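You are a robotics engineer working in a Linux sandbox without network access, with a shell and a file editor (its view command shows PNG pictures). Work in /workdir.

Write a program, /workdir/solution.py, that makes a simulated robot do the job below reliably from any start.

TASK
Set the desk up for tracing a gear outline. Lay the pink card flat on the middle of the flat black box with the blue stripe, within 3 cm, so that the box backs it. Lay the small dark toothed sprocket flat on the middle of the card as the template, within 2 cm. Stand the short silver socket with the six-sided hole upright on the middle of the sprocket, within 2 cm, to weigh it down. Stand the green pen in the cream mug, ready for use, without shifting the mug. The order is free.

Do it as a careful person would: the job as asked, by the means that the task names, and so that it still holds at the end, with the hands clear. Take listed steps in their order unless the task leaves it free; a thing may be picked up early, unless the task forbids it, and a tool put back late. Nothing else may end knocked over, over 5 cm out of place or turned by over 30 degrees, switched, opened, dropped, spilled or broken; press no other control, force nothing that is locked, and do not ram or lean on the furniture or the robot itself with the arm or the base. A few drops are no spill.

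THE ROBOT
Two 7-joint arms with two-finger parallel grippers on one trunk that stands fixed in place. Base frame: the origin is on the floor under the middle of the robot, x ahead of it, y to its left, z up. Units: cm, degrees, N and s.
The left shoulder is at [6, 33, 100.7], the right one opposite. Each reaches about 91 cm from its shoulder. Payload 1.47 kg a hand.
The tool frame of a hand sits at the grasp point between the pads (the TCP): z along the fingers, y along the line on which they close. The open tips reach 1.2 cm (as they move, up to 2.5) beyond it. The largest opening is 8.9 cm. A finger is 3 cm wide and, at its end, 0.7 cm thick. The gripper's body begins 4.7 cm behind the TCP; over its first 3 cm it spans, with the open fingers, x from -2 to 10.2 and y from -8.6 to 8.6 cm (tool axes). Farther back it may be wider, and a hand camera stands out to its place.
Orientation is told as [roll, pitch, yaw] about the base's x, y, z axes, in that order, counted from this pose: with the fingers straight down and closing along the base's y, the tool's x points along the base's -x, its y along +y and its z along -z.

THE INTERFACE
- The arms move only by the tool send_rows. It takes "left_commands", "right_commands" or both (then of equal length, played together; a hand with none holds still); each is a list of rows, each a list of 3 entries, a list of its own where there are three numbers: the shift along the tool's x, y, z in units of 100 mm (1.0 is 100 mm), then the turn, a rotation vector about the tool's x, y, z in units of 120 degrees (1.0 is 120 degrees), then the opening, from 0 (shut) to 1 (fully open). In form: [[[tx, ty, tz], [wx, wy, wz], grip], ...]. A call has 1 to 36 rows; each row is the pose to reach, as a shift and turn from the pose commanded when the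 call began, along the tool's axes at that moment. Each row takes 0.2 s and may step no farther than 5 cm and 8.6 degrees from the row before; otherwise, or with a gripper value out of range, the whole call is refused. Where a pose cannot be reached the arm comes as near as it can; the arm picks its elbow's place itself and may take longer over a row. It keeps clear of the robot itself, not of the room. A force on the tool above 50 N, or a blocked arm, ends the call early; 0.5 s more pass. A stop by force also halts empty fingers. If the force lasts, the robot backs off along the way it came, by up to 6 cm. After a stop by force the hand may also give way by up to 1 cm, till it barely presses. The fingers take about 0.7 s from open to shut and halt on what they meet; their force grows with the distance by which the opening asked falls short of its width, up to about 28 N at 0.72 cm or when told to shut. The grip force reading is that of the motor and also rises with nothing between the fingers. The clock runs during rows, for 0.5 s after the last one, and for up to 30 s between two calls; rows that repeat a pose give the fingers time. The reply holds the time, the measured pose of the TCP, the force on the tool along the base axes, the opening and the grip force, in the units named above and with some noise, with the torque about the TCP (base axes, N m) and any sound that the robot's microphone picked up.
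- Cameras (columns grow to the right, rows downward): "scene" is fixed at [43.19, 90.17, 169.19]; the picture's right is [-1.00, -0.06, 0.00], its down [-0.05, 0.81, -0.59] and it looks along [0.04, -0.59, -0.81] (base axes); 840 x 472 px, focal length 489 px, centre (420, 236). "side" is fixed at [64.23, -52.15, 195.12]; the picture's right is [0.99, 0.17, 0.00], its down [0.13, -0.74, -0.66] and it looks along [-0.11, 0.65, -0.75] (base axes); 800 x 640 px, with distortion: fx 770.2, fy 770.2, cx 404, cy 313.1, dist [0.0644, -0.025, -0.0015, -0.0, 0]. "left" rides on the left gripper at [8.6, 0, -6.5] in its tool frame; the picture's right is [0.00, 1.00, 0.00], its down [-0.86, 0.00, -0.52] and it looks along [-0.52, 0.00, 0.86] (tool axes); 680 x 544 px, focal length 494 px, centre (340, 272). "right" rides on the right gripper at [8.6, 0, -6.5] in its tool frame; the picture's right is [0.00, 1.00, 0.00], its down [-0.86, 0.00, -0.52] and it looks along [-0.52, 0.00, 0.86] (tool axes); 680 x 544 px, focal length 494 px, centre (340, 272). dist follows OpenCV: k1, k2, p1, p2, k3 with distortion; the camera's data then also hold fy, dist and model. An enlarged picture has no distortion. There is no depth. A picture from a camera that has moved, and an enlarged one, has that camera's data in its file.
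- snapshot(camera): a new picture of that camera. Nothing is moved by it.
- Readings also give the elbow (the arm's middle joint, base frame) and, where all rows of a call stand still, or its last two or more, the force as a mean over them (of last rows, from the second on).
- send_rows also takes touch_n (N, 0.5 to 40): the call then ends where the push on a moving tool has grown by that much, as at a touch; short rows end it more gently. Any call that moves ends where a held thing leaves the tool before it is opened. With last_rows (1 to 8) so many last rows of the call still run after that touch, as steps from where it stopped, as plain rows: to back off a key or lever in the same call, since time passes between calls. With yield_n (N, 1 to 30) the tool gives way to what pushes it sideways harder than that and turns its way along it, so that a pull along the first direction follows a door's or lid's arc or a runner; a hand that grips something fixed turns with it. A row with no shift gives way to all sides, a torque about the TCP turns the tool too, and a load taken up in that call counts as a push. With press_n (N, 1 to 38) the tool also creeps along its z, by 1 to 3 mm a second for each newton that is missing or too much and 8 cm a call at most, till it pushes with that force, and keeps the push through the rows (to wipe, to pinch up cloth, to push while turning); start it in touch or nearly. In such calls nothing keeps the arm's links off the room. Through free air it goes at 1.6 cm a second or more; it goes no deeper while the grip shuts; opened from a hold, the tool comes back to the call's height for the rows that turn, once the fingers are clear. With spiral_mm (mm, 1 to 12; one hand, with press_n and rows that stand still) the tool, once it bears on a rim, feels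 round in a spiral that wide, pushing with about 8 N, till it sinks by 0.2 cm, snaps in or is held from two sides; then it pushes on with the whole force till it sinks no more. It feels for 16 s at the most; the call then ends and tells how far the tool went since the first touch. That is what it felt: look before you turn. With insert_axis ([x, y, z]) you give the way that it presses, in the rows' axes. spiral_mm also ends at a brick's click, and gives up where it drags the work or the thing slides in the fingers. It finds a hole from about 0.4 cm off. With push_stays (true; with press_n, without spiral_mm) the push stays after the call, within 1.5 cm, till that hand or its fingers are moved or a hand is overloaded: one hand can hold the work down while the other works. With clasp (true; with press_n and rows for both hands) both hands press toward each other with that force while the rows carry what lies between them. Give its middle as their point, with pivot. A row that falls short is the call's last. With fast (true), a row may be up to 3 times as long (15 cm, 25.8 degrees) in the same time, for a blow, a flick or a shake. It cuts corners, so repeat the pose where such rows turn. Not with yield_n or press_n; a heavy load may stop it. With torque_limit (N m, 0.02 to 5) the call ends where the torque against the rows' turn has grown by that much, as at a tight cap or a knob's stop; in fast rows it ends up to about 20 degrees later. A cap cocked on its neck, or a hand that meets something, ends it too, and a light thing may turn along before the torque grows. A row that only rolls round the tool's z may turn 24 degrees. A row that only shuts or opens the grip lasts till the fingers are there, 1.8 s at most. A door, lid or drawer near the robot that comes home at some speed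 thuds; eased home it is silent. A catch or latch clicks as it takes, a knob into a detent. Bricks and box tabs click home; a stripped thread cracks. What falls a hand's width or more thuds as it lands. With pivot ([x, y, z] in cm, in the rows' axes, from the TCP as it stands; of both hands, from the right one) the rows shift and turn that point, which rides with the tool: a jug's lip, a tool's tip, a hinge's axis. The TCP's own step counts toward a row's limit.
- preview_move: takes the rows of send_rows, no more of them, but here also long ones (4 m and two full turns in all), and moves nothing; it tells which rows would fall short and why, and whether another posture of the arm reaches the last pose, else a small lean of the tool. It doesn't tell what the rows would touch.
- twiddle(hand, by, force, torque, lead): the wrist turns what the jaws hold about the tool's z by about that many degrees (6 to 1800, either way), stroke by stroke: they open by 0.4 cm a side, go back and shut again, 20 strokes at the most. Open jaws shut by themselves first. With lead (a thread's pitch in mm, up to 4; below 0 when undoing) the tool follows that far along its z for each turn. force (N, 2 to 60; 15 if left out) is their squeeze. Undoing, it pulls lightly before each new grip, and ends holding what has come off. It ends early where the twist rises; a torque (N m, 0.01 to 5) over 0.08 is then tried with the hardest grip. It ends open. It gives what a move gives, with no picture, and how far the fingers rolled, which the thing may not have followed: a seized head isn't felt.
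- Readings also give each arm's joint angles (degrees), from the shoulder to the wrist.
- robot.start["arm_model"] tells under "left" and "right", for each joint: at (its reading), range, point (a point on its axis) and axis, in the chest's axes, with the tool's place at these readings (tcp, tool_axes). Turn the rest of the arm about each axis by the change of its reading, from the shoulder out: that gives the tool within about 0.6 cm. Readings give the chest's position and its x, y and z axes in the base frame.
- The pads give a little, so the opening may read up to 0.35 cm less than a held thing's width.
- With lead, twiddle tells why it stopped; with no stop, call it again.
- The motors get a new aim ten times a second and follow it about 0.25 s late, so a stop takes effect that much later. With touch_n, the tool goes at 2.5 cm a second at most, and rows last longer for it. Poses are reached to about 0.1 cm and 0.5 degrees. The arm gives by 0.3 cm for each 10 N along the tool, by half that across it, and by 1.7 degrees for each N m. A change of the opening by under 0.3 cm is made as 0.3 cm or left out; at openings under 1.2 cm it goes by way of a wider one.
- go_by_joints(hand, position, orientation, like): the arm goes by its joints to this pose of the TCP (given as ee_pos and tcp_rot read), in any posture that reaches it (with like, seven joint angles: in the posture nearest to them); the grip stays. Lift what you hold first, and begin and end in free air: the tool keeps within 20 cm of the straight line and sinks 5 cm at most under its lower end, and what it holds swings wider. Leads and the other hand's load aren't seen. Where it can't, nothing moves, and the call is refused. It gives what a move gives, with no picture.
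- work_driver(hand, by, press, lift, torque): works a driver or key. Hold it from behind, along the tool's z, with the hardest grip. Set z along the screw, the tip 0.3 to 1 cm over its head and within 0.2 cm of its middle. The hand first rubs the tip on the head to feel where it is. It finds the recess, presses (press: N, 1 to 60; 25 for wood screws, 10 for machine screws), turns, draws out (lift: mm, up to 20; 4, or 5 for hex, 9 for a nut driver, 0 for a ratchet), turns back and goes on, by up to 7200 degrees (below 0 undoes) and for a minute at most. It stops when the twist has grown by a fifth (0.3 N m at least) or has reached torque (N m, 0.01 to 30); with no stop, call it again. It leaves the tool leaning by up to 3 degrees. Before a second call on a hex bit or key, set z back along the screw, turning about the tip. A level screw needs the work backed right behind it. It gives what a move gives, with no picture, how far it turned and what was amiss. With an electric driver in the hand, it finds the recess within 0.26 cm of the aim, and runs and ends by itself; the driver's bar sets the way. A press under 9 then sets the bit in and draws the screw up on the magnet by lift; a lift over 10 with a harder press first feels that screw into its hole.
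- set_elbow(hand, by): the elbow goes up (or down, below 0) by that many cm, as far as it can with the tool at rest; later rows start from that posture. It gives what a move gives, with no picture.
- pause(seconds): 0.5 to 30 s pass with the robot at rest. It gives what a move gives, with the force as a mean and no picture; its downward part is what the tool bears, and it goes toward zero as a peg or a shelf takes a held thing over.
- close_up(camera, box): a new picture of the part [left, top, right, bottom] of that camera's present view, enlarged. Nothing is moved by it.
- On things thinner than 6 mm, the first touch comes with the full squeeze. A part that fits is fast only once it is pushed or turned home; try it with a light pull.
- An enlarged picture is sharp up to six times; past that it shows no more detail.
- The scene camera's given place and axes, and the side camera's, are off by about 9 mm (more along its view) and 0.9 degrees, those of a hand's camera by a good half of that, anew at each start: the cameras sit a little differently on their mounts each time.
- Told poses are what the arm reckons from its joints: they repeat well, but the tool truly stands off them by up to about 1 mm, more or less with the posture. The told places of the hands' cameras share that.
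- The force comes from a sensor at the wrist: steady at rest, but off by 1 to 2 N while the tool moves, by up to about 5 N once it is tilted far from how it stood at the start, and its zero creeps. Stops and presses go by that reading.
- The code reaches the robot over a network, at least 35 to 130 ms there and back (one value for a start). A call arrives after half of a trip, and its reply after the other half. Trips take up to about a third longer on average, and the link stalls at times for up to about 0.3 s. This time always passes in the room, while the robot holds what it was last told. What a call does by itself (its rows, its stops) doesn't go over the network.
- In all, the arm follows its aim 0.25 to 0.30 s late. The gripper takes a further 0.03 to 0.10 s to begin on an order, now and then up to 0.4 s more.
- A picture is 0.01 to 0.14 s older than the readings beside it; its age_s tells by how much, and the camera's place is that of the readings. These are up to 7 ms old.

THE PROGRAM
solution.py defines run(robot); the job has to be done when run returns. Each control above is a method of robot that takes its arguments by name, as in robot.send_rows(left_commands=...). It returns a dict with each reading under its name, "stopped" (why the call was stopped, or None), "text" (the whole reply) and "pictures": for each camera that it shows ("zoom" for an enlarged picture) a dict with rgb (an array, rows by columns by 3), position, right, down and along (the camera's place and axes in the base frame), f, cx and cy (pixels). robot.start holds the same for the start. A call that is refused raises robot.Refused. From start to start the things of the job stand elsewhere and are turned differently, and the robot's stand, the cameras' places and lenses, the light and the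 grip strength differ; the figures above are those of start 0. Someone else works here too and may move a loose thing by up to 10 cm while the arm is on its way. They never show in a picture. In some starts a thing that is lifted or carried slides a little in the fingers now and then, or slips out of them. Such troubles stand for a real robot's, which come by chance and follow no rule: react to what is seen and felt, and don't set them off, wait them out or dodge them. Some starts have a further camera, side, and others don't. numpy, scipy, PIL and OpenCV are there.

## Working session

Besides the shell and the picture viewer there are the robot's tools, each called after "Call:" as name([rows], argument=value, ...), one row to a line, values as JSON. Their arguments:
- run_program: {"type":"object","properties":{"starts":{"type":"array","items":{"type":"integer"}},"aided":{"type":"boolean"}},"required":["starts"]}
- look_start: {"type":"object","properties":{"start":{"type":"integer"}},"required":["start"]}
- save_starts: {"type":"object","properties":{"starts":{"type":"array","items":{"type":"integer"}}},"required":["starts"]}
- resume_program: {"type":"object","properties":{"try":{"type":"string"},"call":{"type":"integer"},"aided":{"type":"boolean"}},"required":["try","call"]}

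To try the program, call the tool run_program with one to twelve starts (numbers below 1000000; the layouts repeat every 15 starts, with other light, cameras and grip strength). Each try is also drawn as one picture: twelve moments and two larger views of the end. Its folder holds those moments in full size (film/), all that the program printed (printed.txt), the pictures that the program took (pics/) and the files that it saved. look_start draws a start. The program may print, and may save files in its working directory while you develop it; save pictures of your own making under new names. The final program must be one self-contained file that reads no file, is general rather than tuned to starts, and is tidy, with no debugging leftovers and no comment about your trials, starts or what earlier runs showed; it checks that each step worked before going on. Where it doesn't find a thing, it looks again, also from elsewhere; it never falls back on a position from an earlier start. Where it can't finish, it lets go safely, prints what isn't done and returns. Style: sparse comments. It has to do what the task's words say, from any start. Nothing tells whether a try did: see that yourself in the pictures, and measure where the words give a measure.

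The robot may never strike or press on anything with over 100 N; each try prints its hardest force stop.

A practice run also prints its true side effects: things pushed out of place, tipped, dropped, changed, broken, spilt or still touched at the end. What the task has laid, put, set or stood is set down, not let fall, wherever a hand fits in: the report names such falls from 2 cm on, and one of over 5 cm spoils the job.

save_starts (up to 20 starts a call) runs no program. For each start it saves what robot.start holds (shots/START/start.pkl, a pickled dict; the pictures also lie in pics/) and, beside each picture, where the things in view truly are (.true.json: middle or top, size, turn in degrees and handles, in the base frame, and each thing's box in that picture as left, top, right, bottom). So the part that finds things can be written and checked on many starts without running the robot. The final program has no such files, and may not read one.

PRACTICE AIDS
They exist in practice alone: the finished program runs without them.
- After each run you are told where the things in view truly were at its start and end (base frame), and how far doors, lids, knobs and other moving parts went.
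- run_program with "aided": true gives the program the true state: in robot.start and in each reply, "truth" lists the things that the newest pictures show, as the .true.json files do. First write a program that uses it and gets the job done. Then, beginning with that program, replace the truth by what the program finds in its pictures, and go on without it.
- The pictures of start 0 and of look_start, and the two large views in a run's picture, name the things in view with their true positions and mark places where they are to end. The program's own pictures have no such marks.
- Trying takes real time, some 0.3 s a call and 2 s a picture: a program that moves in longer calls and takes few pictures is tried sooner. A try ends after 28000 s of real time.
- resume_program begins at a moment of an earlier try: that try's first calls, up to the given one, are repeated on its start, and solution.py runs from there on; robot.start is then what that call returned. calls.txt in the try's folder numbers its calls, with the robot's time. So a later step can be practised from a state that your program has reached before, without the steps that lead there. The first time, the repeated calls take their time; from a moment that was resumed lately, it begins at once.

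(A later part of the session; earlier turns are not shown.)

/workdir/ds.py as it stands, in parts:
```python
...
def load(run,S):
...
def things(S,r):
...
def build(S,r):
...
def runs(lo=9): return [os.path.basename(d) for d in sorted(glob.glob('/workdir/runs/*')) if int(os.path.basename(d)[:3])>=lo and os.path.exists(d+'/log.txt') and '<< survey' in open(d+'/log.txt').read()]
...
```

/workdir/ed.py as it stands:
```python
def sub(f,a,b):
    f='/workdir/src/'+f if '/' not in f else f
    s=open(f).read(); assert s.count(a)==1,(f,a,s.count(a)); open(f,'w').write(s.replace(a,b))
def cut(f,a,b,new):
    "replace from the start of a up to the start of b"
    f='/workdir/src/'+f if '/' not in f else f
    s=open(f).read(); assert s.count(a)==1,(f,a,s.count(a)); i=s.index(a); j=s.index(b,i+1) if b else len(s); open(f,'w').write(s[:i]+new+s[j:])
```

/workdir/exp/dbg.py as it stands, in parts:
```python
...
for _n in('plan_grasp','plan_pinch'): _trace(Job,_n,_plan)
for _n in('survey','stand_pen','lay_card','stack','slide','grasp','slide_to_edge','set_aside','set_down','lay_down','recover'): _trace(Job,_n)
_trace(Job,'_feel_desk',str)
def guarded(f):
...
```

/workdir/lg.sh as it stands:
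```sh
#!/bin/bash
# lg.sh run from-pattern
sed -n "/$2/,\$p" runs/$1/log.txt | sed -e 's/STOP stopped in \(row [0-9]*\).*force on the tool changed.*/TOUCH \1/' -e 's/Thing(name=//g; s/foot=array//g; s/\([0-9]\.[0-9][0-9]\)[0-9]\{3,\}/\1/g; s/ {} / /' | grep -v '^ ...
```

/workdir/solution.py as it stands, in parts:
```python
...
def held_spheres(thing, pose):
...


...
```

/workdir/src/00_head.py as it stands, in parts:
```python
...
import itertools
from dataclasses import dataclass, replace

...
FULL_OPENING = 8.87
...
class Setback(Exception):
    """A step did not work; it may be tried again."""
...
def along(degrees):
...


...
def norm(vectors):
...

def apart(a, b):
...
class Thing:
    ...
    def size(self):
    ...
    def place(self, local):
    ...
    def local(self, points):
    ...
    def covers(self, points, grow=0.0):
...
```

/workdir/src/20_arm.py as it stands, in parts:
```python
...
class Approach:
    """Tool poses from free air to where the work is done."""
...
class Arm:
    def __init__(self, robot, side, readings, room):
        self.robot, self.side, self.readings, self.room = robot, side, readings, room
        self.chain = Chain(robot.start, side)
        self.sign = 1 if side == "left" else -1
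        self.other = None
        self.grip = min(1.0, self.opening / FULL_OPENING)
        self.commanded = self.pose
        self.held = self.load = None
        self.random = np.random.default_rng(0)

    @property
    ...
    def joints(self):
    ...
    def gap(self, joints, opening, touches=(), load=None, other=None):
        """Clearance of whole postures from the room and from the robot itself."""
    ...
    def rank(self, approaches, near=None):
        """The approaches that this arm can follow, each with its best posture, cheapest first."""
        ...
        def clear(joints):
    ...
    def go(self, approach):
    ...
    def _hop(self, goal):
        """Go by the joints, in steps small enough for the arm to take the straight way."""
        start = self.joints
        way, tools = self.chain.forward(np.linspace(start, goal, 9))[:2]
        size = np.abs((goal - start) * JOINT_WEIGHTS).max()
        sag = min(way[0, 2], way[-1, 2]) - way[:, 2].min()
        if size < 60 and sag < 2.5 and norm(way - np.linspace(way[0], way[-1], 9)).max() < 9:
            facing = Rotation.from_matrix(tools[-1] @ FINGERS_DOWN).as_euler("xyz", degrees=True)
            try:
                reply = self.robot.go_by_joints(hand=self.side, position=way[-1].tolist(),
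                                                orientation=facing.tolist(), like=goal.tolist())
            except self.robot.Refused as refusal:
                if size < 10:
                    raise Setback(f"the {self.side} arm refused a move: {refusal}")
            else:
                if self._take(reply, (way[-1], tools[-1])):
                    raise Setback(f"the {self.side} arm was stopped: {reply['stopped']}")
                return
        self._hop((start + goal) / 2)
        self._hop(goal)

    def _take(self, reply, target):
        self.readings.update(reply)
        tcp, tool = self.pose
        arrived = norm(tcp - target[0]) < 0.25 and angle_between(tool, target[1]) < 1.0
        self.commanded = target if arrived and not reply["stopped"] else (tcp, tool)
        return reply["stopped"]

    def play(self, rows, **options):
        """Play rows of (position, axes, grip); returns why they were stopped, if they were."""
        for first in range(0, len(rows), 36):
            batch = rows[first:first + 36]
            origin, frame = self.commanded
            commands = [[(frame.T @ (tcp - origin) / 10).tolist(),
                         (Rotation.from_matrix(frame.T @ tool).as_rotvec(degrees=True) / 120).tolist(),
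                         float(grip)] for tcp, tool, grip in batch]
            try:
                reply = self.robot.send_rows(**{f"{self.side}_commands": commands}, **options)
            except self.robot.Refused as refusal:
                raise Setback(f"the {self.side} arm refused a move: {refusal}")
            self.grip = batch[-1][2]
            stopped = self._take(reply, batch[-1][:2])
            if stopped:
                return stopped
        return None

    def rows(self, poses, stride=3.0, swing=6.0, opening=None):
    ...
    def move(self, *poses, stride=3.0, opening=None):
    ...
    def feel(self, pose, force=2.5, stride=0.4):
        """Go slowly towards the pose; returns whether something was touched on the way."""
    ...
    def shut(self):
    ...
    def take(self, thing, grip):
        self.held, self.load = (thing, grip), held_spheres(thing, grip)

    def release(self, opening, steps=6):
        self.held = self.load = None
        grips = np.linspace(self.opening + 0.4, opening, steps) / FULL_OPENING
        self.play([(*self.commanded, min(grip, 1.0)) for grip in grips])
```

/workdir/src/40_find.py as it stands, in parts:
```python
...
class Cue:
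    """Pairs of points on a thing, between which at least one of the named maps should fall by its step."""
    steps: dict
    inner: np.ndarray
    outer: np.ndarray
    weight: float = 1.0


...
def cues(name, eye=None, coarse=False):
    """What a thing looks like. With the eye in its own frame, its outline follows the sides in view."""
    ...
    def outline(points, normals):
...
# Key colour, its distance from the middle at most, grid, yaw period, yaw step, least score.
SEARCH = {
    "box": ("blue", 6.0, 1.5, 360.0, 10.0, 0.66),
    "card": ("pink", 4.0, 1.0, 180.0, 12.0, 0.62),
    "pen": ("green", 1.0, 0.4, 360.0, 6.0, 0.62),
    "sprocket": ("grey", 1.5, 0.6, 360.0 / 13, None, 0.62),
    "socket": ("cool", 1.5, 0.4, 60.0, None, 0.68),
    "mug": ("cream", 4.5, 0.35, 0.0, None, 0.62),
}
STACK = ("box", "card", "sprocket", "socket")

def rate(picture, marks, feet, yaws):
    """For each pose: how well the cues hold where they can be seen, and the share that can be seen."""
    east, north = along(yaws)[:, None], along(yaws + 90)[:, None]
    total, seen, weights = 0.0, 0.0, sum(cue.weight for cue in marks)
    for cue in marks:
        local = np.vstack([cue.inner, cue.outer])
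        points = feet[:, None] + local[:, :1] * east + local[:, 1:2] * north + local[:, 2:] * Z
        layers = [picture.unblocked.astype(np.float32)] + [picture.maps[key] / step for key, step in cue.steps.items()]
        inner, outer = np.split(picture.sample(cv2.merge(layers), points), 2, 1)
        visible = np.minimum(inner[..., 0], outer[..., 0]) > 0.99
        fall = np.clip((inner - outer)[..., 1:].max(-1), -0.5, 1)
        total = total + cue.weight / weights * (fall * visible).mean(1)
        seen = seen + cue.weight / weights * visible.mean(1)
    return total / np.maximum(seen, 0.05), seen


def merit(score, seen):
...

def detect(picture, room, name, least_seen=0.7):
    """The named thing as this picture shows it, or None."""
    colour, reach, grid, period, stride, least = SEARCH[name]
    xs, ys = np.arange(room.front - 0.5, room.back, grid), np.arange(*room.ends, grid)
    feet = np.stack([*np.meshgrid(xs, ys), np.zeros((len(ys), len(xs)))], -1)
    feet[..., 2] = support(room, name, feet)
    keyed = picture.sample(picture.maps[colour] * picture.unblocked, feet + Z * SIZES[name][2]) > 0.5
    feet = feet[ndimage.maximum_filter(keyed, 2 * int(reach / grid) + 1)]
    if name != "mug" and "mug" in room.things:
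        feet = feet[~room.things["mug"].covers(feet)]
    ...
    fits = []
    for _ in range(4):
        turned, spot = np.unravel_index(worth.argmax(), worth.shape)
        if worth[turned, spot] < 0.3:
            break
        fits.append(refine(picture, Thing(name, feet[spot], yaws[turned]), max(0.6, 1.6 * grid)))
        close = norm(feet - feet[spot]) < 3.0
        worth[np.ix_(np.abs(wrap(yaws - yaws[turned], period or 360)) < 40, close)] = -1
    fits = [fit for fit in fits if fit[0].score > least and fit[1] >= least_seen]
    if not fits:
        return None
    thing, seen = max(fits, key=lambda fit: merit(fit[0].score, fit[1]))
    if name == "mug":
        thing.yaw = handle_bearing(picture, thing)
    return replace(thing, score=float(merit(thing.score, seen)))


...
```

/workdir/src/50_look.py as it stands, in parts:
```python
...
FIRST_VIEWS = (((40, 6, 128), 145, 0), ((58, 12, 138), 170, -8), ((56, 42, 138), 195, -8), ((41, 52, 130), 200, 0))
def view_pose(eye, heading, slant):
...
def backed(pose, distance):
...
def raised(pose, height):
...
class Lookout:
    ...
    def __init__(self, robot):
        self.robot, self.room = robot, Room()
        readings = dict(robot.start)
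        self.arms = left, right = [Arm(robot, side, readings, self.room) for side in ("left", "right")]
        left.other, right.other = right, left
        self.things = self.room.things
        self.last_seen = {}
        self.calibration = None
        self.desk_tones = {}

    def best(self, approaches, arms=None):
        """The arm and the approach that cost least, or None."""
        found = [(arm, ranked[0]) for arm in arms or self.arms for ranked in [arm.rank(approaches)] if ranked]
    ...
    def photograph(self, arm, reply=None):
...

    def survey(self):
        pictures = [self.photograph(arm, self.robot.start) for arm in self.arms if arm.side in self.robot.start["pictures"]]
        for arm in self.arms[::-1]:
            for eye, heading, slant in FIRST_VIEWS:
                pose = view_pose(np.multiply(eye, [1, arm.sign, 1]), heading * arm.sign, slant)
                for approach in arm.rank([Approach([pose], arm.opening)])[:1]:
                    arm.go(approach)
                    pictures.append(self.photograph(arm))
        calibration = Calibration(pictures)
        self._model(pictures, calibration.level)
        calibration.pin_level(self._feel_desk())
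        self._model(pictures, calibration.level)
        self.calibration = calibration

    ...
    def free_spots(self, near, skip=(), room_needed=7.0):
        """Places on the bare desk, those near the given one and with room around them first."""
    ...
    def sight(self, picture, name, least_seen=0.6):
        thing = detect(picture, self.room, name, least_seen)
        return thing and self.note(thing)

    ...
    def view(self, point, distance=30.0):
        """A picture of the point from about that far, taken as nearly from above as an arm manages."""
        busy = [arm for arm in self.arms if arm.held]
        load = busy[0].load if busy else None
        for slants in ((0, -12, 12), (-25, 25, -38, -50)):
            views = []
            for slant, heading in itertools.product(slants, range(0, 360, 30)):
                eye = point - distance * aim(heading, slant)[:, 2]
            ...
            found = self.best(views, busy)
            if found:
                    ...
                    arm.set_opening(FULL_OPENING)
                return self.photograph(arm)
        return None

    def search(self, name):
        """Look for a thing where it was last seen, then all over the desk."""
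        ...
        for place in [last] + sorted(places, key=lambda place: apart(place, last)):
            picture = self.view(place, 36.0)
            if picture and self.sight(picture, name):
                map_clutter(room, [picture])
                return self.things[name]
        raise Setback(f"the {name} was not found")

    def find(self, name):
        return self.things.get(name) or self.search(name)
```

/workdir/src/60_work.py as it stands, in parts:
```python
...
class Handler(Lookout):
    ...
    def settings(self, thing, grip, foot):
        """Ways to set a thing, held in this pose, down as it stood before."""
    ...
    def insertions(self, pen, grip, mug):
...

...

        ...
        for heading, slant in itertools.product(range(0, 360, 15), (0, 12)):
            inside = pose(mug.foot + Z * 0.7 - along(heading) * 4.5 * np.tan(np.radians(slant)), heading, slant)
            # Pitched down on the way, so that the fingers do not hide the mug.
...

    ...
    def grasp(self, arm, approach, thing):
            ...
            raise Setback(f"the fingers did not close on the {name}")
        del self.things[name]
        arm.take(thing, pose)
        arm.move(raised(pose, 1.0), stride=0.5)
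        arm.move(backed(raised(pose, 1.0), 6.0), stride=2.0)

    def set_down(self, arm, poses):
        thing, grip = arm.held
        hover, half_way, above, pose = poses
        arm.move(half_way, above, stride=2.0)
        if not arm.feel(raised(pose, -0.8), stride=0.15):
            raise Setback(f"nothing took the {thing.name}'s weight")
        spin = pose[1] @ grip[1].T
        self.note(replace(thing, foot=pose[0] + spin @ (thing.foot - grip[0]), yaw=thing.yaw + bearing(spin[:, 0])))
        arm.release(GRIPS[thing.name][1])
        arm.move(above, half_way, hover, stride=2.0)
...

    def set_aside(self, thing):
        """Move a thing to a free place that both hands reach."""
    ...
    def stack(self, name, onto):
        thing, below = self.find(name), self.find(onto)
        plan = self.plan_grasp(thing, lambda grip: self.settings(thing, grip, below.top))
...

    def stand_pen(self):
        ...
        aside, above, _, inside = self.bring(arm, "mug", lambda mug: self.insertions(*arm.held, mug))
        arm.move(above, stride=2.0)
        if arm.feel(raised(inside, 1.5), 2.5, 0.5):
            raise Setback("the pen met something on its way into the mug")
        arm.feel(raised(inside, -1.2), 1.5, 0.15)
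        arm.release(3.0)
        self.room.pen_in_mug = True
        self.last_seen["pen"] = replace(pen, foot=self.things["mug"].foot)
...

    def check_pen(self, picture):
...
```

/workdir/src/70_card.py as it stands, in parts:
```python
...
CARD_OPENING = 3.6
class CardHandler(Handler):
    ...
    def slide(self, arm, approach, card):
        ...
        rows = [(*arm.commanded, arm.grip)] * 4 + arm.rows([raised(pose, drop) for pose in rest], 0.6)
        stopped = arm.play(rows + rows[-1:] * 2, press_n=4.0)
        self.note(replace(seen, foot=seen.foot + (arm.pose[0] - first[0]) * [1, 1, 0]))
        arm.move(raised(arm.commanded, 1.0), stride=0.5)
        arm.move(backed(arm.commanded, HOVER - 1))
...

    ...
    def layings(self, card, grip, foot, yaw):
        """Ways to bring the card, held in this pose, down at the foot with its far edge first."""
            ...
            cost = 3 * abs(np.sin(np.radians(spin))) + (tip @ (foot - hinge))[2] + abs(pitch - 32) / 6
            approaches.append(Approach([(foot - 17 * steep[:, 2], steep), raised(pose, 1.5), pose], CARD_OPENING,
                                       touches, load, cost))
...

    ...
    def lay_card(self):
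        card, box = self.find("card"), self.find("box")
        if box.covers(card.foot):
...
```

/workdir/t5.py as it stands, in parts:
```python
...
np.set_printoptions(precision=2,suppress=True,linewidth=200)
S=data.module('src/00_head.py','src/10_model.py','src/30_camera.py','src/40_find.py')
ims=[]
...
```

```bash
cd /workdir && export PYTHONPATH=. && cat > /tmp/e.py <<'EOF'
from ed import *
sub('40_find.py','''        fall = np.clip((inner - outer)[..., 1:].max(-1), -0.5, 1)
        total = total + cue.weight / weights * (fall * visible).mean(1)
''','''        falls = np.clip((inner - outer)[..., 1:], -0.5, 1) * visible[..., None]
        total = total + cue.weight / weights * falls.mean(1).max(-1)
''')
sub('40_find.py','between which at least one of the named maps should fall by its step','between which one of the named maps should fall by its step')
EOF
python3 /tmp/e.py
cat > ev2.py <<'EOF'
"""raw scores of true and false fits"""
import sys,ds,numpy as np
S=ds.src(); lo=int(sys.argv[1]); names=sys.argv[2:]
np.set_printoptions(precision=2,suppress=True)
R={n:([],[]) for n in names}
fits=[]; _r=S.refine
def refine(*a): r=_r(*a); fits.append(r); return r
S.refine=refine
for run in ds.runs(lo):
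    for r in ds.load(run,S):
        if not r['truth']: continue
        p,room,T,held=ds.build(S,r)
        for name in names:
            if name in held: continue
            t=T.get(name); keep=room.things.pop(name,None); fits.clear()
            S.detect(p,room,name,0.5)
            if keep: room.things[name]=keep
            tag='%s:%d'%(run,r['n'])
            good=[f for f in fits if t and S.apart(f[0].foot,t.foot)<1.2]
            if t and t.tilt<10:
                seen=S.rate(p,S.cues(name,t.local(p.eye)),t.foot[None],np.array([t.yaw]))[1][0]
                v=t.top-p.eye; dist=np.linalg.norm(v); sl=np.degrees(np.arccos(-v[2]/dist))
                if seen>.55 and sl<58 and dist<65:
                    b=max(good,key=lambda f:f[0].score) if good else None
                    R[name][0].append((b[0].score if b else 0,seen,S.apart(b[0].foot,t.foot) if b else 9,tag,'ASK'*(name in r['asked']),'d%.0f s%.0f'%(dist,sl)))
            for f in fits:
                if f[1]>=.5 and (not t or S.apart(f[0].foot,t.foot)>2): R[name][1].append((f[0].score,f[1],tag,f[0].foot,'d%.0f'%np.linalg.norm(f[0].foot-p.eye)))
for n,(tr,fa) in R.items():
    print('==',n,len(tr),'true; median %.2f'%np.median([t[0] for t in tr]),'err p50/p95/max',np.percentile([t[2] for t in tr if t[2]<9],[50,95,100]))
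    for t in sorted(tr)[:8]: print('  T %.2f seen %.2f err %.2f'%t[:3],*t[3:])
    for t in sorted(fa,key=lambda t:-t[0])[:8]: print('  F %.2f seen %.2f'%t[:2],*t[2:])
EOF
python3 ev2.py 9 box sprocket socket card pen mug
```

```text
Traceback (most recent call last):
  File "/workdir/ev2.py", line 2, in <module>
    import sys,ds,numpy as np
  File "/workdir/ds.py", line 2, in <module>
    import glob,re,os,pickle,json,numpy as np,data,pc
  File "/workdir/data.py", line 1, in <module>
    import glob,json,re,numpy as np,util,types
  File "/workdir/util.py", line 1, in <module>
    import json,cv2,numpy as np
ModuleNotFoundError: No module named 'cv2'
```

```bash
cd /workdir && grep -n "falls" src/40_find.py; time python3 ev2.py 9 box sprocket socket card pen mug
```

```text
99:        falls = np.clip((inner - outer)[..., 1:], -0.5, 1) * visible[..., None]
100:        total = total + cue.weight / weights * falls.mean(1).max(-1)
== box 49 true; median 0.91 err p50/p95/max [0.16 0.28 0.31]
  T 0.75 seen 0.75 err 0.07 013_start1:78  d25 s45
  T 0.76 seen 0.75 err 0.11 013_start1:80  d25 s45
  T 0.82 seen 0.73 err 0.13 013_start1:103  d26 s2
  T 0.82 seen 0.75 err 0.20 013_start1:101  d23 s19
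  T 0.83 seen 0.74 err 0.16 013_start0:14  d59 s28
  T 0.83 seen 0.76 err 0.16 009_start0:12  d59 s29
  T 0.83 seen 0.74 err 0.19 011_start0:14  d59 s28
  T 0.84 seen 0.76 err 0.13 010_start0:14  d59 s28
  F 0.90 seen 0.59 013_start1:72 [ 55.87 -12.39  81.96] d30
  F 0.89 seen 0.59 013_start1:72 [ 55.86 -12.42  81.96] d30
  F 0.85 seen 0.62 013_start13:79 [76.73 12.4  81.95] d30
  F 0.81 seen 0.67 013_start0:91 [67.96 34.33 81.91] d28
  F 0.81 seen 0.67 013_start0:93 [68.   34.37 81.91] d28
  F 0.81 seen 0.67 013_start0:99 [67.96 34.33 81.91] d27
  F 0.81 seen 0.67 013_start0:101 [67.97 34.33 81.91] d27
  F 0.81 seen 0.52 013_start4:143 [61.46 -4.03 81.96] d30
== sprocket 46 true; median 1.00 err p50/p95/max [0.16 0.32 0.36]
  T 0.88 seen 1.00 err 0.27 013_start13:157 ASK d30 s10
  T 0.94 seen 1.00 err 0.17 013_start13:153  d26 s4
  T 0.94 seen 1.00 err 0.06 013_start4:6  d58 s16
  T 0.95 seen 1.00 err 0.16 013_start13:151  d26 s4
  T 0.95 seen 1.00 err 0.20 013_start13:130 ASK d24 s8
  T 0.95 seen 1.00 err 0.33 013_start1:101 ASK d22 s19
  T 0.96 seen 1.00 err 0.19 013_start13:146 ASK d26 s4
  T 0.97 seen 1.00 err 0.16 013_start1:103  d25 s2
  F 0.61 seen 0.64 013_start1:13 [ 51.28 -13.54  85.96] d48
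  F 0.60 seen 0.54 009_start0:23 [ 68.96 -93.02  81.94] d45
  F 0.59 seen 0.62 013_start13:55 [27.93 15.23 81.95] d26
  F 0.57 seen 0.54 010_start9:26 [46.73 -1.93 81.94] d26
  F 0.57 seen 0.56 009_start0:23 [ 70.53 -89.62  81.94] d44
  F 0.57 seen 0.56 010_start0:25 [43.12  0.45 81.92] d25
  F 0.57 seen 0.56 013_start1:33 [ 37.61 -17.26  81.96] d26
  F 0.57 seen 0.54 010_start0:12 [61.89 24.4  85.92] d50
== socket 32 true; median 1.00 err p50/p95/max [0.16 0.31 0.31]
  T 0.69 seen 1.00 err 0.31 013_start1:114 ASK d19 s47
  T 0.69 seen 1.00 err 0.31 013_start1:112 ASK d19 s47
  T 0.70 seen 1.00 err 0.31 013_start1:116 ASK d19 s47
  T 0.75 seen 0.97 err 0.24 013_start13:14  d62 s32
  T 0.82 seen 1.00 err 0.28 013_start4:6  d64 s35
  T 0.99 seen 1.00 err 0.17 013_start13:138 ASK d14 s21
  T 1.00 seen 1.00 err 0.20 013_start4:17  d56 s22
  T 1.00 seen 1.00 err 0.18 013_start13:16  d53 s9
  F 0.73 seen 0.53 013_start1:4 [ 57.37 -24.27  85.96] d48
  F 0.71 seen 0.50 013_start1:10 [ 52.46 -26.83  85.96] d51
  F 0.70 seen 0.50 013_start1:28 [49.5  -1.96 81.96] d42
  F 0.67 seen 0.59 013_start4:55 [35.06 46.88 81.96] d33
  F 0.65 seen 0.56 013_start1:15 [ 60.41 -22.77  85.96] d63
  F 0.63 seen 0.61 009_start0:3 [ 53.44 -30.54  81.94] d54
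  F 0.63 seen 1.00 013_start13:14 [82.64  1.86 85.95] d58
  F 0.63 seen 1.00 009_start0:27 [ 53.04 -39.9   81.94] d39
== card 60 true; median 0.99 err p50/p95/max [0.12 0.22 0.26]
  T 0.81 seen 0.83 err 0.24 013_start13:16  d59 s19
  T 0.83 seen 0.98 err 0.15 013_start13:146  d26 s4
  T 0.83 seen 1.00 err 0.19 013_start13:14  d57 s11
  T 0.86 seen 1.00 err 0.22 013_start13:157 ASK d30 s9
  T 0.86 seen 1.00 err 0.22 013_start13:153  d26 s4
  T 0.86 seen 0.88 err 0.18 013_start13:12  d53 s30
  T 0.87 seen 1.00 err 0.22 013_start13:151  d26 s4
  T 0.88 seen 0.88 err 0.26 013_start1:101  d23 s19
  F 0.74 seen 0.50 013_start4:129 [64.26 -5.24 85.96] d41
  F 0.71 seen 0.58 013_start4:87 [29.3  30.02 81.96] d19
  F 0.71 seen 0.58 013_start4:93 [28.67 30.   81.96] d19
  F 0.71 seen 0.50 013_start4:62 [68.65 40.31 81.96] d49
  F 0.71 seen 0.50 013_start4:55 [68.71 40.26 81.96] d49
  F 0.69 seen 0.54 013_start13:18 [63.32 25.94 81.95] d59
  F 0.69 seen 0.54 013_start13:125 [74.27 10.16 85.95] d25
  F 0.69 seen 0.56 013_start1:33 [28.2  -2.32 81.96] d29
== pen 53 true; median 1.00 err p50/p95/max [0.21 0.51 0.56]
  T 0.93 seen 1.00 err 0.15 013_start13:25 ASK d22 s37
  T 0.97 seen 1.00 err 0.35 009_start0:29  d38 s17
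  T 0.98 seen 0.67 err 0.19 010_start0:14  d59 s23
  T 0.99 seen 1.00 err 0.10 013_start13:27 ASK d18 s48
  T 0.99 seen 0.67 err 0.20 011_start0:14  d59 s23
  T 0.99 seen 1.00 err 0.05 010_start9:13  d46 s13
  T 0.99 seen 0.67 err 0.23 013_start0:14  d59 s23
  T 0.99 seen 1.00 err 0.15 013_start4:15  d56 s16
  F 1.00 seen 1.00 009_start9:24 [42.23 -1.99 81.96] d19
  F 1.00 seen 1.00 013_start4:45 [42.89 10.21 81.96] d18
  F 0.99 seen 0.50 009_start0:12 [36.45 -4.63 81.94] d62
  F 0.99 seen 1.00 013_start4:39 [42.75 10.03 81.96] d35
  F 0.99 seen 0.58 011_start0:5 [36.59 -4.46 81.93] d60
  F 0.99 seen 0.50 013_start0:14 [36.45 -4.6  81.91] d62
  F 0.98 seen 0.50 010_start0:14 [36.44 -4.6  81.92] d62
  F 0.98 seen 0.58 009_start0:5 [36.52 -4.45 81.94] d60
== mug 23 true; median 0.92 err p50/p95/max [0.14 0.25 0.28]
  T 0.72 seen 0.94 err 0.17 013_start0:44 ASK d25 s21
  T 0.78 seen 0.89 err 0.12 011_start0:36 ASK d26 s20
  T 0.80 seen 0.96 err 0.13 013_start0:37 ASK d25 s20
  T 0.82 seen 1.00 err 0.28 011_start0:46  d22 s1
  T 0.83 seen 1.00 err 0.17 011_start0:18  d40 s18
  T 0.84 seen 1.00 err 0.15 013_start0:18  d40 s18
  T 0.84 seen 1.00 err 0.14 010_start0:18  d40 s18
  T 0.86 seen 0.96 err 0.09 013_start1:52 ASK d26 s21
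  F 0.55 seen 0.50 013_start4:13 [56.15 -4.84 81.96] d49
  F 0.54 seen 0.58 013_start0:53 [36.85 37.34 81.91] d21
  F 0.53 seen 0.50 013_start1:19 [57.86 65.25 81.96] d53
  F 0.52 seen 0.50 011_start9:19 [61.82 56.26 81.96] d53
  F 0.50 seen 0.50 013_start1:8 [ 55.9  -24.21  81.96] d58
  F 0.49 seen 0.54 009_start0:37 [65.81 57.26 81.94] d42
  F 0.48 seen 0.71 013_start1:45 [32.1  27.39 81.96] d34
  F 0.46 seen 0.86 009_start0:27 [ 35.06 -39.84  81.94] d41
real	1m31.329s
user	1m30.186s
sys	0m2.493s
```

```bash
cd /workdir && ./lg.sh 013_start4 'stand_pen' 250 | sed -e 's/card \[[^|]*| //; s/box \[[^|]*| //; s/sprocket \[[^|]*| //; s/socket \[[^|]*| //' | head -75
```

```text
>> stand_pen
>> plan_grasp 'pen', ([43.11,  9.96, 81.96]), yaw=52.0, score=1.0)
<< plan_grasp 0.5s ('left', 'cost 2.3 z[ 0.  0. -1.] q[9, -6, 28, 126, 3, 59, -93]')
>> grasp 'pen', ([43.11,  9.96, 81.96]), yaw=52.0, score=1.0)
24 t49.4 go_by left 0 [40.34, 6.32, 94.6] [0.2, -0.2, 51.7] F [0.2, 0.1, -0.1] op 3.6 0.0 q [12, -6, 25, 126, 3, 59, -92] 
25 t50.3 send_ left 1 [40.34, 6.36, 94.61] [0.2, -0.2, 51.8] F [0.1, 0.0, -0.1] op 3.6 0.1 q [12, -6, 25, 126, 3, 59, -92] 
26 snapshot left pen [43.1, 9.7, 82.5] y52.0 t0 | mug [36.7, 42.4, 86.7] y-134.0 t0
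<< sight 0.1s 'pen', ([43.16, 10.04, 81.96]), yaw=51.5, score=0.99)
27 t51.8 send_ left 3 [40.27, 6.4, 88.63] [-0.1, -0.3, 51.4] F [0.3, -0.2, 0.1] op 3.6 0.1 q [12, -1, 26, 132, 0, 49, -91] 
28 snapshot left pen [43.1, 9.7, 82.5] y52.0 t0 | mug [36.7, 42.4, 86.7] y-134.0 t0
<< sight 0.1s 'pen', ([43.16, 10.05, 81.96]), yaw=51.0, score=0.99)
29 t53.1 send_ left 2 [40.32, 6.46, 85.89] [0.2, -0.2, 50.9] F [0.0, -0.1, 0.0] op 3.6 0.1 q [12, 3, 26, 134, -2, 44, -90] 
30 t55.6 send_ left 10 {'touch_n': 2.5} [40.27, 6.46, 84.43] [0.1, -0.1, 50.9] F [-0.1, 0.2, 0.9] op 3.56 0.0 q [12, 4, 25, 134, -3, 42, -89] TOUCH row 9
31 t56.4 send_ left 1 [40.25, 6.47, 84.53] [0.2, -0.2, 50.9] F [0.1, 0.1, 0.1] op 3.6 0.2 q [12, 4, 25, 134, -3, 42, -89] 
32 t57.6 send_ left 1 [40.3, 6.52, 84.54] [0.0, 0.3, 50.9] F [-0.1, 0.0, 0.0] op 1.21 27.9 q [12, 4, 25, 134, -2, 42, -90] 
33 t58.7 send_ left 2 [40.3, 6.51, 84.54] [0.0, 0.3, 50.9] F [0.1, 0.2, 0.0] op 1.21 27.7 q [12, 4, 25, 134, -2, 42, -90] 
34 t59.7 send_ left 2 [40.34, 6.53, 85.54] [0.0, 0.3, 50.9] F [0.1, -0.2, -0.1] op 1.21 27.8 q [12, 3, 25, 134, -1, 44, -90] 
35 t60.9 send_ left 3 [40.29, 6.52, 91.54] [0.1, 0.3, 50.9] F [0.1, 0.0, -0.1] op 0.29 2.9 q [12, -4, 25, 130, 2, 54, -93] 
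<< grasp 0.4s 
36 t61.9 go_by left 0 [40.3, 6.51, 91.53] [0.0, 0.3, 50.9] F [0.2, 0.0, -0.1] op 0.0 22.5 q [12, -4, 25, 130, 2, 54, -93] STOP stopped (left hand): the held thing left the tool; the commanded pose is now the measured one
!! stand_pen the left arm was stopped: stopped (left hand): the held thing left the tool; the commanded pose is now the measured one
>> recover
<< recover 0.0s 
>> stand_pen
>> search pen
37 t63.6 go_by left 0 [42.33, 10.06, 107.9] [0.1, 30.9, 60.3] F [0.4, -0.2, -0.3] op 0.0 22.4 q [4, -7, 11, 110, 31, 87, -109] 
38 t65.1 send_ left 1 [42.35, 10.06, 107.91] [0.1, 31.0, 60.3] F [0.2, -0.3, 0.1] op 8.87 0.0 q [4, -7, 11, 110, 31, 87, -109] 
39 snapshot left pen [42.9, 9.8, 82.6] y50.0 t36 | mug [36.7, 42.4, 86.7] y-134.0 t0
<< sight 0.1s 'pen', ([42.74, 10.01, 81.96]), yaw=49.0, score=0.99)
<< search 0.4s 'pen', ([42.74, 10.01, 81.96]), yaw=49.0, score=0.99)
>> plan_grasp 'pen', ([42.74, 10.01, 81.96]), yaw=49.0, score=0.99)
<< plan_grasp 0.4s ('left', 'cost 2.1 z[ 0.  0. -1.] q[11, -7, 27, 128, 4, 59, -96]')
>> grasp 'pen', ([42.74, 10.01, 81.96]), yaw=49.0, score=0.99)
40 t67.1 go_by left 0 [39.76, 6.62, 94.56] [0.1, 0.2, 49.1] F [-0.1, 0.3, -0.3] op 8.87 0.1 q [12, -7, 25, 128, 4, 59, -96] 
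41 t68.3 send_ left 1 [39.77, 6.6, 94.59] [0.0, 0.1, 49.1] F [0.2, 0.3, 0.1] op 3.6 0.1 q [12, -7, 25, 128, 4, 59, -96] 
42 t69.2 send_ left 1 [39.77, 6.6, 94.59] [0.0, 0.1, 49.1] F [0.1, 0.2, 0.0] op 3.6 0.1 q [12, -7, 25, 128, 4, 59, -96] 
43 snapshot left pen [42.9, 9.8, 82.6] y50.0 t36 | mug [36.7, 42.4, 86.7] y-134.0 t0
<< sight 0.1s 'pen', ([42.77, 10.07, 81.96]), yaw=50.0, score=0.98)
44 t70.6 send_ left 3 [39.85, 6.55, 88.55] [0.0, 0.1, 50.0] F [0.4, 0.0, 0.0] op 3.6 0.0 q [12, -2, 25, 133, 1, 49, -93] 
45 snapshot left pen [42.9, 9.8, 82.6] y50.0 t36 | mug [36.7, 42.4, 86.7] y-134.0 t0
<< sight 0.1s 'pen', ([42.89, 10.23, 81.96]), yaw=50.0, score=0.99)
46 t71.9 send_ left 2 [39.96, 6.79, 85.86] [0.0, 0.1, 50.2] F [0.2, 0.1, 0.5] op 3.6 0.1 q [12, 2, 25, 135, -1, 44, -92] 
47 t74.4 send_ left 10 {'touch_n': 2.5} [40.03, 6.71, 84.43] [0.0, 0.1, 50.2] F [0.1, 0.0, 0.2] op 3.6 0.0 q [13, 4, 25, 135, -2, 41, -91] TOUCH row 9
48 t75.2 send_ left 1 [39.87, 6.68, 84.52] [-0.1, 0.1, 49.7] F [0.0, 0.1, 0.1] op 3.6 0.0 q [13, 3, 25, 136, -2, 42, -91] 
49 t76.4 send_ left 1 [39.87, 6.68, 84.52] [-0.1, 0.1, 49.7] F [0.1, -0.1, -0.1] op 1.01 28.3 q [13, 3, 25, 136, -2, 42, -91] 
50 t77.5 send_ left 2 [39.87, 6.68, 84.52] [-0.1, 0.1, 49.7] F [0.1, 0.0, 0.1] op 1.01 28.3 q [13, 3, 25, 136, -2, 42, -91] 
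51 t78.5 send_ left 2 [39.91, 6.66, 85.57] [-0.1, 0.1, 49.7] F [0.0, 0.1, 0.0] op 1.01 28.1 q [13, 2, 25, 135, -1, 43, -92] 
52 t79.7 send_ left 3 [39.86, 6.69, 91.57] [-0.1, 0.1, 49.7] F [0.0, 0.0, -0.3] op 1.01 28.5 q [13, -5, 25, 131, 3, 54, -94] 
<< grasp 0.3s 
53 t82.3 go_by left 0 [36.76, 47.66, 104.46] [1.0, 38.4, 111.4] F [-0.1, -0.5, -0.5] op 1.01 27.6 q [-3, -23, -39, 127, 22, 85, -112] 
54 t84.1 go_by left 0 [32.87, 52.59, 104.87] [0.0, 45.9, 119.9] F [-0.3, -0.5, -0.9] op 1.01 27.9 q [-7, -24, -48, 127, 25, 88, -115] 
55 snapshot left pen [32.2, 54.0, 100.4] y120.0 t57 | mug [36.7, 42.4, 86.7] y-134.0 t0
<< sight 0.1s 'mug', ([37.85, 43.65, 81.96]), yaw=220.0, score=0.93)
56 t86.9 send_ left 6 [37.52, 44.19, 106.04] [-0.6, 77.8, 119.7] F [-0.8, -1.1, -1.2] op 1.01 28.4 q [2, -22, -58, 138, 52, 92, -126] 
57 t91.5 send_ left 20 {'touch_n': 2.5} [37.55, 44.16, 96.04] [-0.6, 77.8, 119.6] F [-0.9, -1.2, -1.0] op 1.01 28.1 q [8, 5, -68, 140, 61, 101, -149] 
58 t95.0 send_ left 19 {'touch_n': 1.5} [37.52, 44.18, 94.27] [-0.3, 77.8, 119.8] F [-1.0, -1.2, -0.7] op 1.01 27.8 q [5, 11, -66, 140, 63, 104, -154] TOUCH row 15
59 t97.3 send_ left 6 [37.52, 44.18, 94.27] [-0.4, 77.7, 119.8] F [-0.8, -1.1, -1.0] op 3.01 0.0 q [5, 11, -66, 140, 63, 104, -154] 
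60 t99.3 send_ left 7 [37.51, 44.18, 100.59] [-1.3, 78.1, 118.8] F [-0.7, -1.2, -1.1] op 3.01 0.2 q [6, -11, -65, 140, 55, 94, -138] 
61 t101.5 send_ left 8 [32.66, 52.84, 104.87] [0.1, 46.2, 120.1] F [-0.6, -0.7, -0.7] op 3.01 0.1 q [-7, -24, -49, 127, 25, 88, -116] 
62 snapshot left pen [38.4, 43.1, 88.5] y125.0 t56 | mug [36.7, 42.4, 86.7] y-134.0 t0
<< sight 0.1s 'mug', ([37.76, 43.65, 81.96]), yaw=220.0, score=0.93)
green 5.5
<< stand_pen 1.6s 
>> lay_card
>> slide_to_edge 'card', ([66.53, 37.52, 81.96]), yaw=94.0, score=0.94) 'box', ([63.01, -7.86, 81.96]), yaw=291.25, score=0.97)
>> plan_pinch 'card', ([31.2 , 31.52, 81.96]), yaw=94.0, score=0.94) 'box', ([63.01, -7.86, 81.96]), yaw=291.25, score=0.97)
<< plan_pinch 1.6s ('right', 'cost 10.6 z[ 0.77  0.64 -0.  ] q[69, 44, 24, 122, -136, 90, -113]')
>> plan_pinch 'card', ([31.2 , 25.52, 81.96]), yaw=94.0, score=0.94) 'box', ([63.01, -7.86, 81.96]), yaw=291.25, score=0.97)
<< plan_pinch 1.6s ('right', 'cost 9.0 z[ 0.94  0.34 -0.  ] q[79, 48, 23, 113, -111, 99, -116]')
>> slide 'card', ([66.53, 37.52, 81.96]), yaw=94.0, score=0.94)
63 t109.9 go_by left 0 [60.94, 38.66, 98.49] [8.4, -2.1, 164.6] F [0.0, 0.0, 0.2] op 3.01 0.0 q [20, 24, -37, 87, 20, 81, -34] 
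64 t111.7 go_by left 0 [68.11, 37.56, 94.68] [0.0, 0.0, 164.9] F [-0.1, 0.1, 0.0] op 3.01 0.0 q [23, 37, -39, 76, 23, 75, -32] 
65 t113.5 send_ left 1 [68.11, 37.56, 94.68] [0.0, 0.0, 164.9] F [0.0, 0.0, 0.2] op 3.6 0.0 q [22, 37, -39, 76, 23, 75, -32] 
66 snapshot left pen [38.4, 43.1, 88.5] y125.0 t56 | mug [36.7, 42.4, 86.7] y-134.0 t0
<< sight 0.1s 'card', ([66.51, 37.43, 81.96]), yaw=94.5, score=0.97)
```

```bash
cd /workdir && python3 - <<'EOF'
from ed import *
# detection
cut('40_find.py','SEARCH = {','STACK = ','''SEARCH = {
    "box": ("blue", 6.0, 1.5, 360.0, 10.0, 0.72),
    "card": ("pink", 4.0, 1.0, 180.0, 12.0, 0.76),
    "pen": ("green", 1.0, 0.4, 360.0, 6.0, 0.76),
    "sprocket": ("grey", 1.5, 0.6, 360.0 / 13, None, 0.75),
    "socket": ("cool", 1.5, 0.4, 60.0, None, 0.76),
    "mug": ("cream", 4.5, 0.35, 0.0, None, 0.66),
}
''')
sub('40_find.py','''def detect(picture, room, name, least_seen=0.7):
    """The named thing as this picture shows it, or None."""''','''def detect(picture, room, name, least_seen=0.7, expected=None):
    """The named thing as this picture shows it, or None. A fit where it is expected may be weaker."""''')
cut('40_find.py','    fits = [fit for fit in fits if fit[0].score > least','    if name == "mug":\n        thing.yaw','''
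    def credit(thing):
        if not expected:
            return 0.0
        # Seen in part, the box looks alike end for end.
        alike = 0.06 * (np.cos(np.radians(thing.yaw - expected.yaw)) - 1) * (name == "box")
        return 0.12 * (apart(thing.foot, expected.foot) < 1.5) + alike

    fits = [(merit(thing.score, seen), thing) for thing, seen in fits
            if thing.score + credit(thing) > least and seen >= least_seen]
    if not fits:
        return None
    score, thing = max(fits, key=lambda fit: fit[0] + credit(fit[1]))
''')
sub('40_find.py','return replace(thing, score=float(merit(thing.score, seen)))','return replace(thing, score=float(score))')
sub('50_look.py','thing = detect(picture, self.room, name, least_seen)','thing = detect(picture, self.room, name, least_seen, self.last_seen.get(name))')

# slips
sub('20_arm.py','''        self.held = self.load = None
        self.random''','''        self.held = self.load = None
        self.held_width = 0.0
        self.random''')
sub('20_arm.py','''                if self._take(reply, (way[-1], tools[-1])):
                    raise Setback(f"the {self.side} arm was stopped: {reply['stopped']}")
                return''','''                stopped = self._heed(reply, (way[-1], tools[-1]))
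                if stopped:
                    raise Setback(f"the {self.side} arm was stopped: {stopped}")
                return''')
sub('20_arm.py','''    def _take(self, reply, target):
''','''    def _heed(self, reply, target):
''')
sub('20_arm.py','''        return reply["stopped"]

''','''        slipped = self.opening < max(0.55 * self.held_width, self.held_width - 0.8)
        if self.held_width and (slipped or "left the tool" in (reply["stopped"] or "")):
            self.held_width = 0.0
            raise Setback(f"the {self.held[0].name} slipped")
        return reply["stopped"]

''')
sub('20_arm.py','stopped = self._take(reply, batch[-1][:2])','stopped = self._heed(reply, batch[-1][:2])')
sub('20_arm.py','''        self.held, self.load = (thing, grip), held_spheres(thing, grip)

    def release(self, opening, steps=6):
        self.held = self.load = None
''','''        self.held, self.load, self.held_width = (thing, grip), held_spheres(thing, grip), self.opening

    def release(self, opening, steps=6):
        self.held, self.load, self.held_width = None, None, 0.0
''')

# survey
sub('50_look.py','''        self.desk_tones = {}

''','''        self.desk_tones = {}
        self.overview = [self.photograph(arm, robot.start) for arm in self.arms if arm.side in robot.start["pictures"]]

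''')
cut('50_look.py','    def survey(self):','        calibration = Calibration','''    def survey(self, shift):
        """Look the desk over with both hands, from places moved by the shift, and feel its height."""
        pictures = list(self.overview)
        for arm in self.arms[::-1]:
            for eye, heading, slant in FIRST_VIEWS:
                pose = view_pose((eye + shift) * [1, arm.sign, 1], heading * arm.sign, slant)
                for approach in arm.rank([Approach([pose], arm.opening)])[:1]:
                    arm.go(approach)
                    pictures.append(self.photograph(arm))
''')
sub('50_look.py','''                return self.photograph(arm)
        return None
''','''                return self.photograph(arm)
        raise Setback("a part of the desk cannot be looked at")
''')
sub('50_look.py','''            picture = self.view(place, 36.0)
            if picture and self.sight(picture, name):
''','''            try:
                picture = self.view(place, 36.0)
            except Setback:
                if any(arm.held and not arm.held_width for arm in self.arms):
                    raise
                continue
            if self.sight(picture, name):
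''')

# setting down
sub('60_work.py','''        hover, half_way, above, pose = poses
        arm.move(half_way, above, stride=2.0)
        if not arm.feel(raised(pose, -0.8), stride=0.15):
            raise Setback(f"nothing took the {thing.name}'s weight")
''','''        hover, half_way, above, pose = poses
        arm.move(half_way, raised(pose, 4.0), stride=2.0)
        if not (arm.feel(above) or arm.feel(raised(pose, -0.8), stride=0.15)):
            raise Setback(f"nothing took the {thing.name}'s weight")
        if arm.pose[0][2] > pose[0][2] + 2.0:
            raise Setback(f"the {thing.name} met something on its way down")
''')
sub('60_work.py','''        del self.things[name]
        arm.take(thing, pose)
''','''        del self.things[name]
        self.fallen.discard(name)
        arm.take(thing, pose)
''')
sub('50_look.py','''        self.last_seen = {}
''','''        self.last_seen = {}
        self.fallen = set()
''')
sub('70_card.py','''        arm.move(above, stride=2.0)
        arm.feel(raised(pose, -0.8), 1.5, 0.15)
''','''        arm.move(above, stride=2.0)
        if not arm.feel(raised(pose, 0.8), 1.5):
            arm.feel(raised(pose, -0.8), 1.5, 0.15)
        if arm.pose[0][2] > pose[0][2] + 2.5:
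            raise Setback("the card met something on its way down")
''')
sub('70_card.py','raised(pose, 1.5), pose], CARD_OPENING','raised(pose, 3.5), pose], CARD_OPENING')
sub('70_card.py','''        stopped = arm.play(rows + rows[-1:] * 2, press_n=4.0)
''','''        stopped = arm.play(rows + rows[-1:] * 2, press_n=4.0)
        self.fallen.discard("card")
''')
sub('70_card.py','card, box = self.find("card"), self.find("box")','box, card = self.find("box"), self.find("card")')
sub('60_work.py','thing, below = self.find(name), self.find(onto)','below, thing = self.find(onto), self.find(name)')
sub('60_work.py','inside = pose(mug.foot + Z * 0.7 - along(heading) * 4.5 * np.tan(np.radians(slant)), heading, slant)','inside = pose(mug.foot + Z * 0.7, heading, slant)')
EOF
cat > src/80_job.py <<'EOF'
# ---------------------------------------------------------------- the job

# How far each middle may lie from the one below it: three quarters of what the job allows.
LEEWAY = {"card": 2.25, "sprocket": 1.5, "socket": 1.5}
BELOW = dict(zip(STACK[1:], STACK))
WORDING = {
    "survey": "the desk could not be surveyed",
    "pen": "the pen does not stand in the mug",
    "card": "the card does not lie on the middle of the box",
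    "sprocket": "the sprocket does not lie on the middle of the card",
    "socket": "the socket does not stand on the middle of the sprocket",
    "check": "the result could not be checked",
}
MOST_TURNS, MOST_SETBACKS = 24, 8


class Job(CardHandler):
    def __init__(self, robot):
        super().__init__(robot)
        self.checked = False

    def in_place(self, name):
        thing, below = self.things.get(name), self.things.get(BELOW[name])
        return bool(thing and below) and name not in self.fallen and apart(thing.foot, below.foot) < LEEWAY[name]

    def undone(self):
        if not self.calibration:
            return list(WORDING)[:-1]
        stack = list(itertools.dropwhile(self.in_place, BELOW))
        return ["pen"] * (not self.room.pen_in_mug) + stack or ["check"] * (not self.checked)

    def hindrance(self, name):
        """The topmost thing that lies on the named one or where it is to go."""
        thing, below = self.things[name], self.things[BELOW[name]]
        places = thing, replace(thing, foot=below.top, yaw=below.yaw)
        others = [self.things[other] for other in ("pen", *STACK[:STACK.index(name):-1]) if other in self.things]
        return next((other for other in others
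                     if any(place.covers(np.vstack([other.outline(), other.foot]), 0.3).any() for place in places)), None)

    def advance(self, step, tries):
        """Do the next piece of work towards the step."""
        self.checked = False
        if step == "survey":
            return self.survey(np.array([-2.0, 3.0, 1.0]) * (tries % 3))
        if step == "check":
            return self.check()
        if step == "pen":
            if "pen" not in self.things:
                self.check_pen(self.view(self.find("mug").top))
            return self.room.pen_in_mug or self.stand_pen()
        for name in STACK[:STACK.index(step) + 1]:
            if name not in self.things:
                return self.search(name)
        hindrance = self.hindrance(step)
        if hindrance:
            return self.set_aside(hindrance)
        return self.lay_card() if step == "card" else self.stack(step, BELOW[step])

    def check(self):
        self.check_pen(self.view(self.find("mug").top))
        picture = self.view(self.things["box"].top, 36.0)
        for name in STACK:
            if not self.sight(picture, name):
                del self.things[name]
        self.checked = True

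    def recover(self):
        """After a setback: empty hands, in free air."""
        for arm in self.arms:
            if arm.held and not arm.held_width:
                self.note_slip(arm)
            if arm.gap(arm.joints[None], arm.opening, load=arm.load)[0] < 3:
                arm.move(raised(arm.pose, 11.0) if arm.held else backed(arm.pose, 6.0), stride=2.0)
            if arm.held:
                self.put_down(arm)

    def note_slip(self, arm):
        thing, grip = arm.held
        arm.shut()
        if arm.opening > 0.12:
            return arm.take(thing, grip)
        tcp, tool = arm.pose
        spot = tcp + tool @ grip[1].T @ (thing.foot - grip[0])
        self.last_seen[thing.name] = replace(thing, foot=np.array([*spot[:2], self.room.level]))
        self.fallen.add(thing.name)
        arm.release(1.5, 1)

    def put_down(self, arm):
        """Put what the hand holds on a free place nearby."""
        thing, grip = arm.held
        for foot in self.free_spots(arm.pose[0], room_needed=thing.size[0] / 2 + 2.5)[:150:6]:
            ways = self.layings(thing, grip, foot, 90.0) if thing.name == "card" else self.settings(thing, grip, foot)
            for approach in arm.rank(ways)[:1]:
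                arm.go(approach)
                return (self.lay_down if thing.name == "card" else self.set_down)(arm, approach.poses)
        raise Setback(f"there is no place to put the {thing.name} down")

    def let_go(self, arm):
        """The last resort: lower the load where it is, until it rests on something."""
        arm.held_width = 0.0
        arm.feel(raised(arm.pose, self.room.level - arm.pose[0][2]))
        arm.release(min(FULL_OPENING, arm.opening + 2.5))
        arm.move(backed(arm.pose, 8.0), stride=1.5)

    def attempt(self, action, *arguments):
        try:
            action(*arguments)
        except Setback as setback:
            print(f"Setback: {setback}")
            return False
        return True

    def settle(self):
        if not any(self.attempt(self.recover) for _ in range(3)):
            for arm in self.arms:
                if arm.held:
                    self.attempt(self.let_go, arm)

    def work(self):
        turns, setbacks = Counter(), Counter()
        while True:
            undone = self.undone()
            ready = [step for step in undone if BELOW.get(step) not in undone and (self.calibration or step == "survey")
                     and turns[step] < MOST_TURNS and setbacks[step] < MOST_SETBACKS]
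            if not ready:
                break
            step = min(ready, key=lambda step: setbacks[step] // 3)
            if not self.attempt(self.advance, step, turns[step]):
                setbacks[step] += 1
                self.settle()
            turns[step] += 1
        for arm in sorted(self.arms, key=lambda arm: arm.parked):
            self.attempt(arm.park)
        return undone


def run(robot):
    undone = Job(robot).work()
    print("Not done: " + "; ".join(WORDING[step] for step in undone) + "." if undone else "The desk is set up.")
EOF
sed -i 's/^from dataclasses import dataclass, replace/from collections import Counter\nfrom dataclasses import dataclass, replace/' src/00_head.py
python3 - <<'EOF'
from ed import *
sub('/workdir/exp/dbg.py',"'lay_down','recover')","'lay_down','recover','check','put_down','note_slip','let_go','advance')")
EOF
cat > exp/full.py <<'EOF'
run=guarded(run)
EOF
cat > dev.sh <<'EOF'
#!/bin/bash
cd /workdir; cat src/*.py exp/dbg.py exp/${1:-full}.py > solution.py; python3 -m pyflakes solution.py 2>/dev/null | grep -v redefinition; python3 -c "import solution"
EOF
chmod +x dev.sh; ./dev.sh; ls runs/013_start1; cat runs/013_start1/printed.txt
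```

```text
calls.txt
ds.pkl
film
film.png
log.txt
pics
printed.txt
solution.py
setback the left arm was stopped: stopped in row 3 (left hand): the held thing left the tool; the 
ENDED BY Setback('the left arm was stopped: stopped in row 1 (left hand): the held thing left the tool; the commanded pose is now the measured one')
```

```bash
cd /workdir && python3 - <<'EOF'
from ed import *
sub('50_look.py','''        raise Setback("a part of the desk cannot be looked at")
''','''        return None
''')
sub('50_look.py','''            try:
                picture = self.view(place, 36.0)
            except Setback:
                if any(arm.held and not arm.held_width for arm in self.arms):
                    raise
                continue
''','''            picture = self.view(place, 36.0)
''')
sub('50_look.py','thing = detect(picture, self.room, name, least_seen, self','thing = picture and detect(picture, self.room, name, least_seen, self')
EOF
./dev.sh
```

```text
(no output)
```

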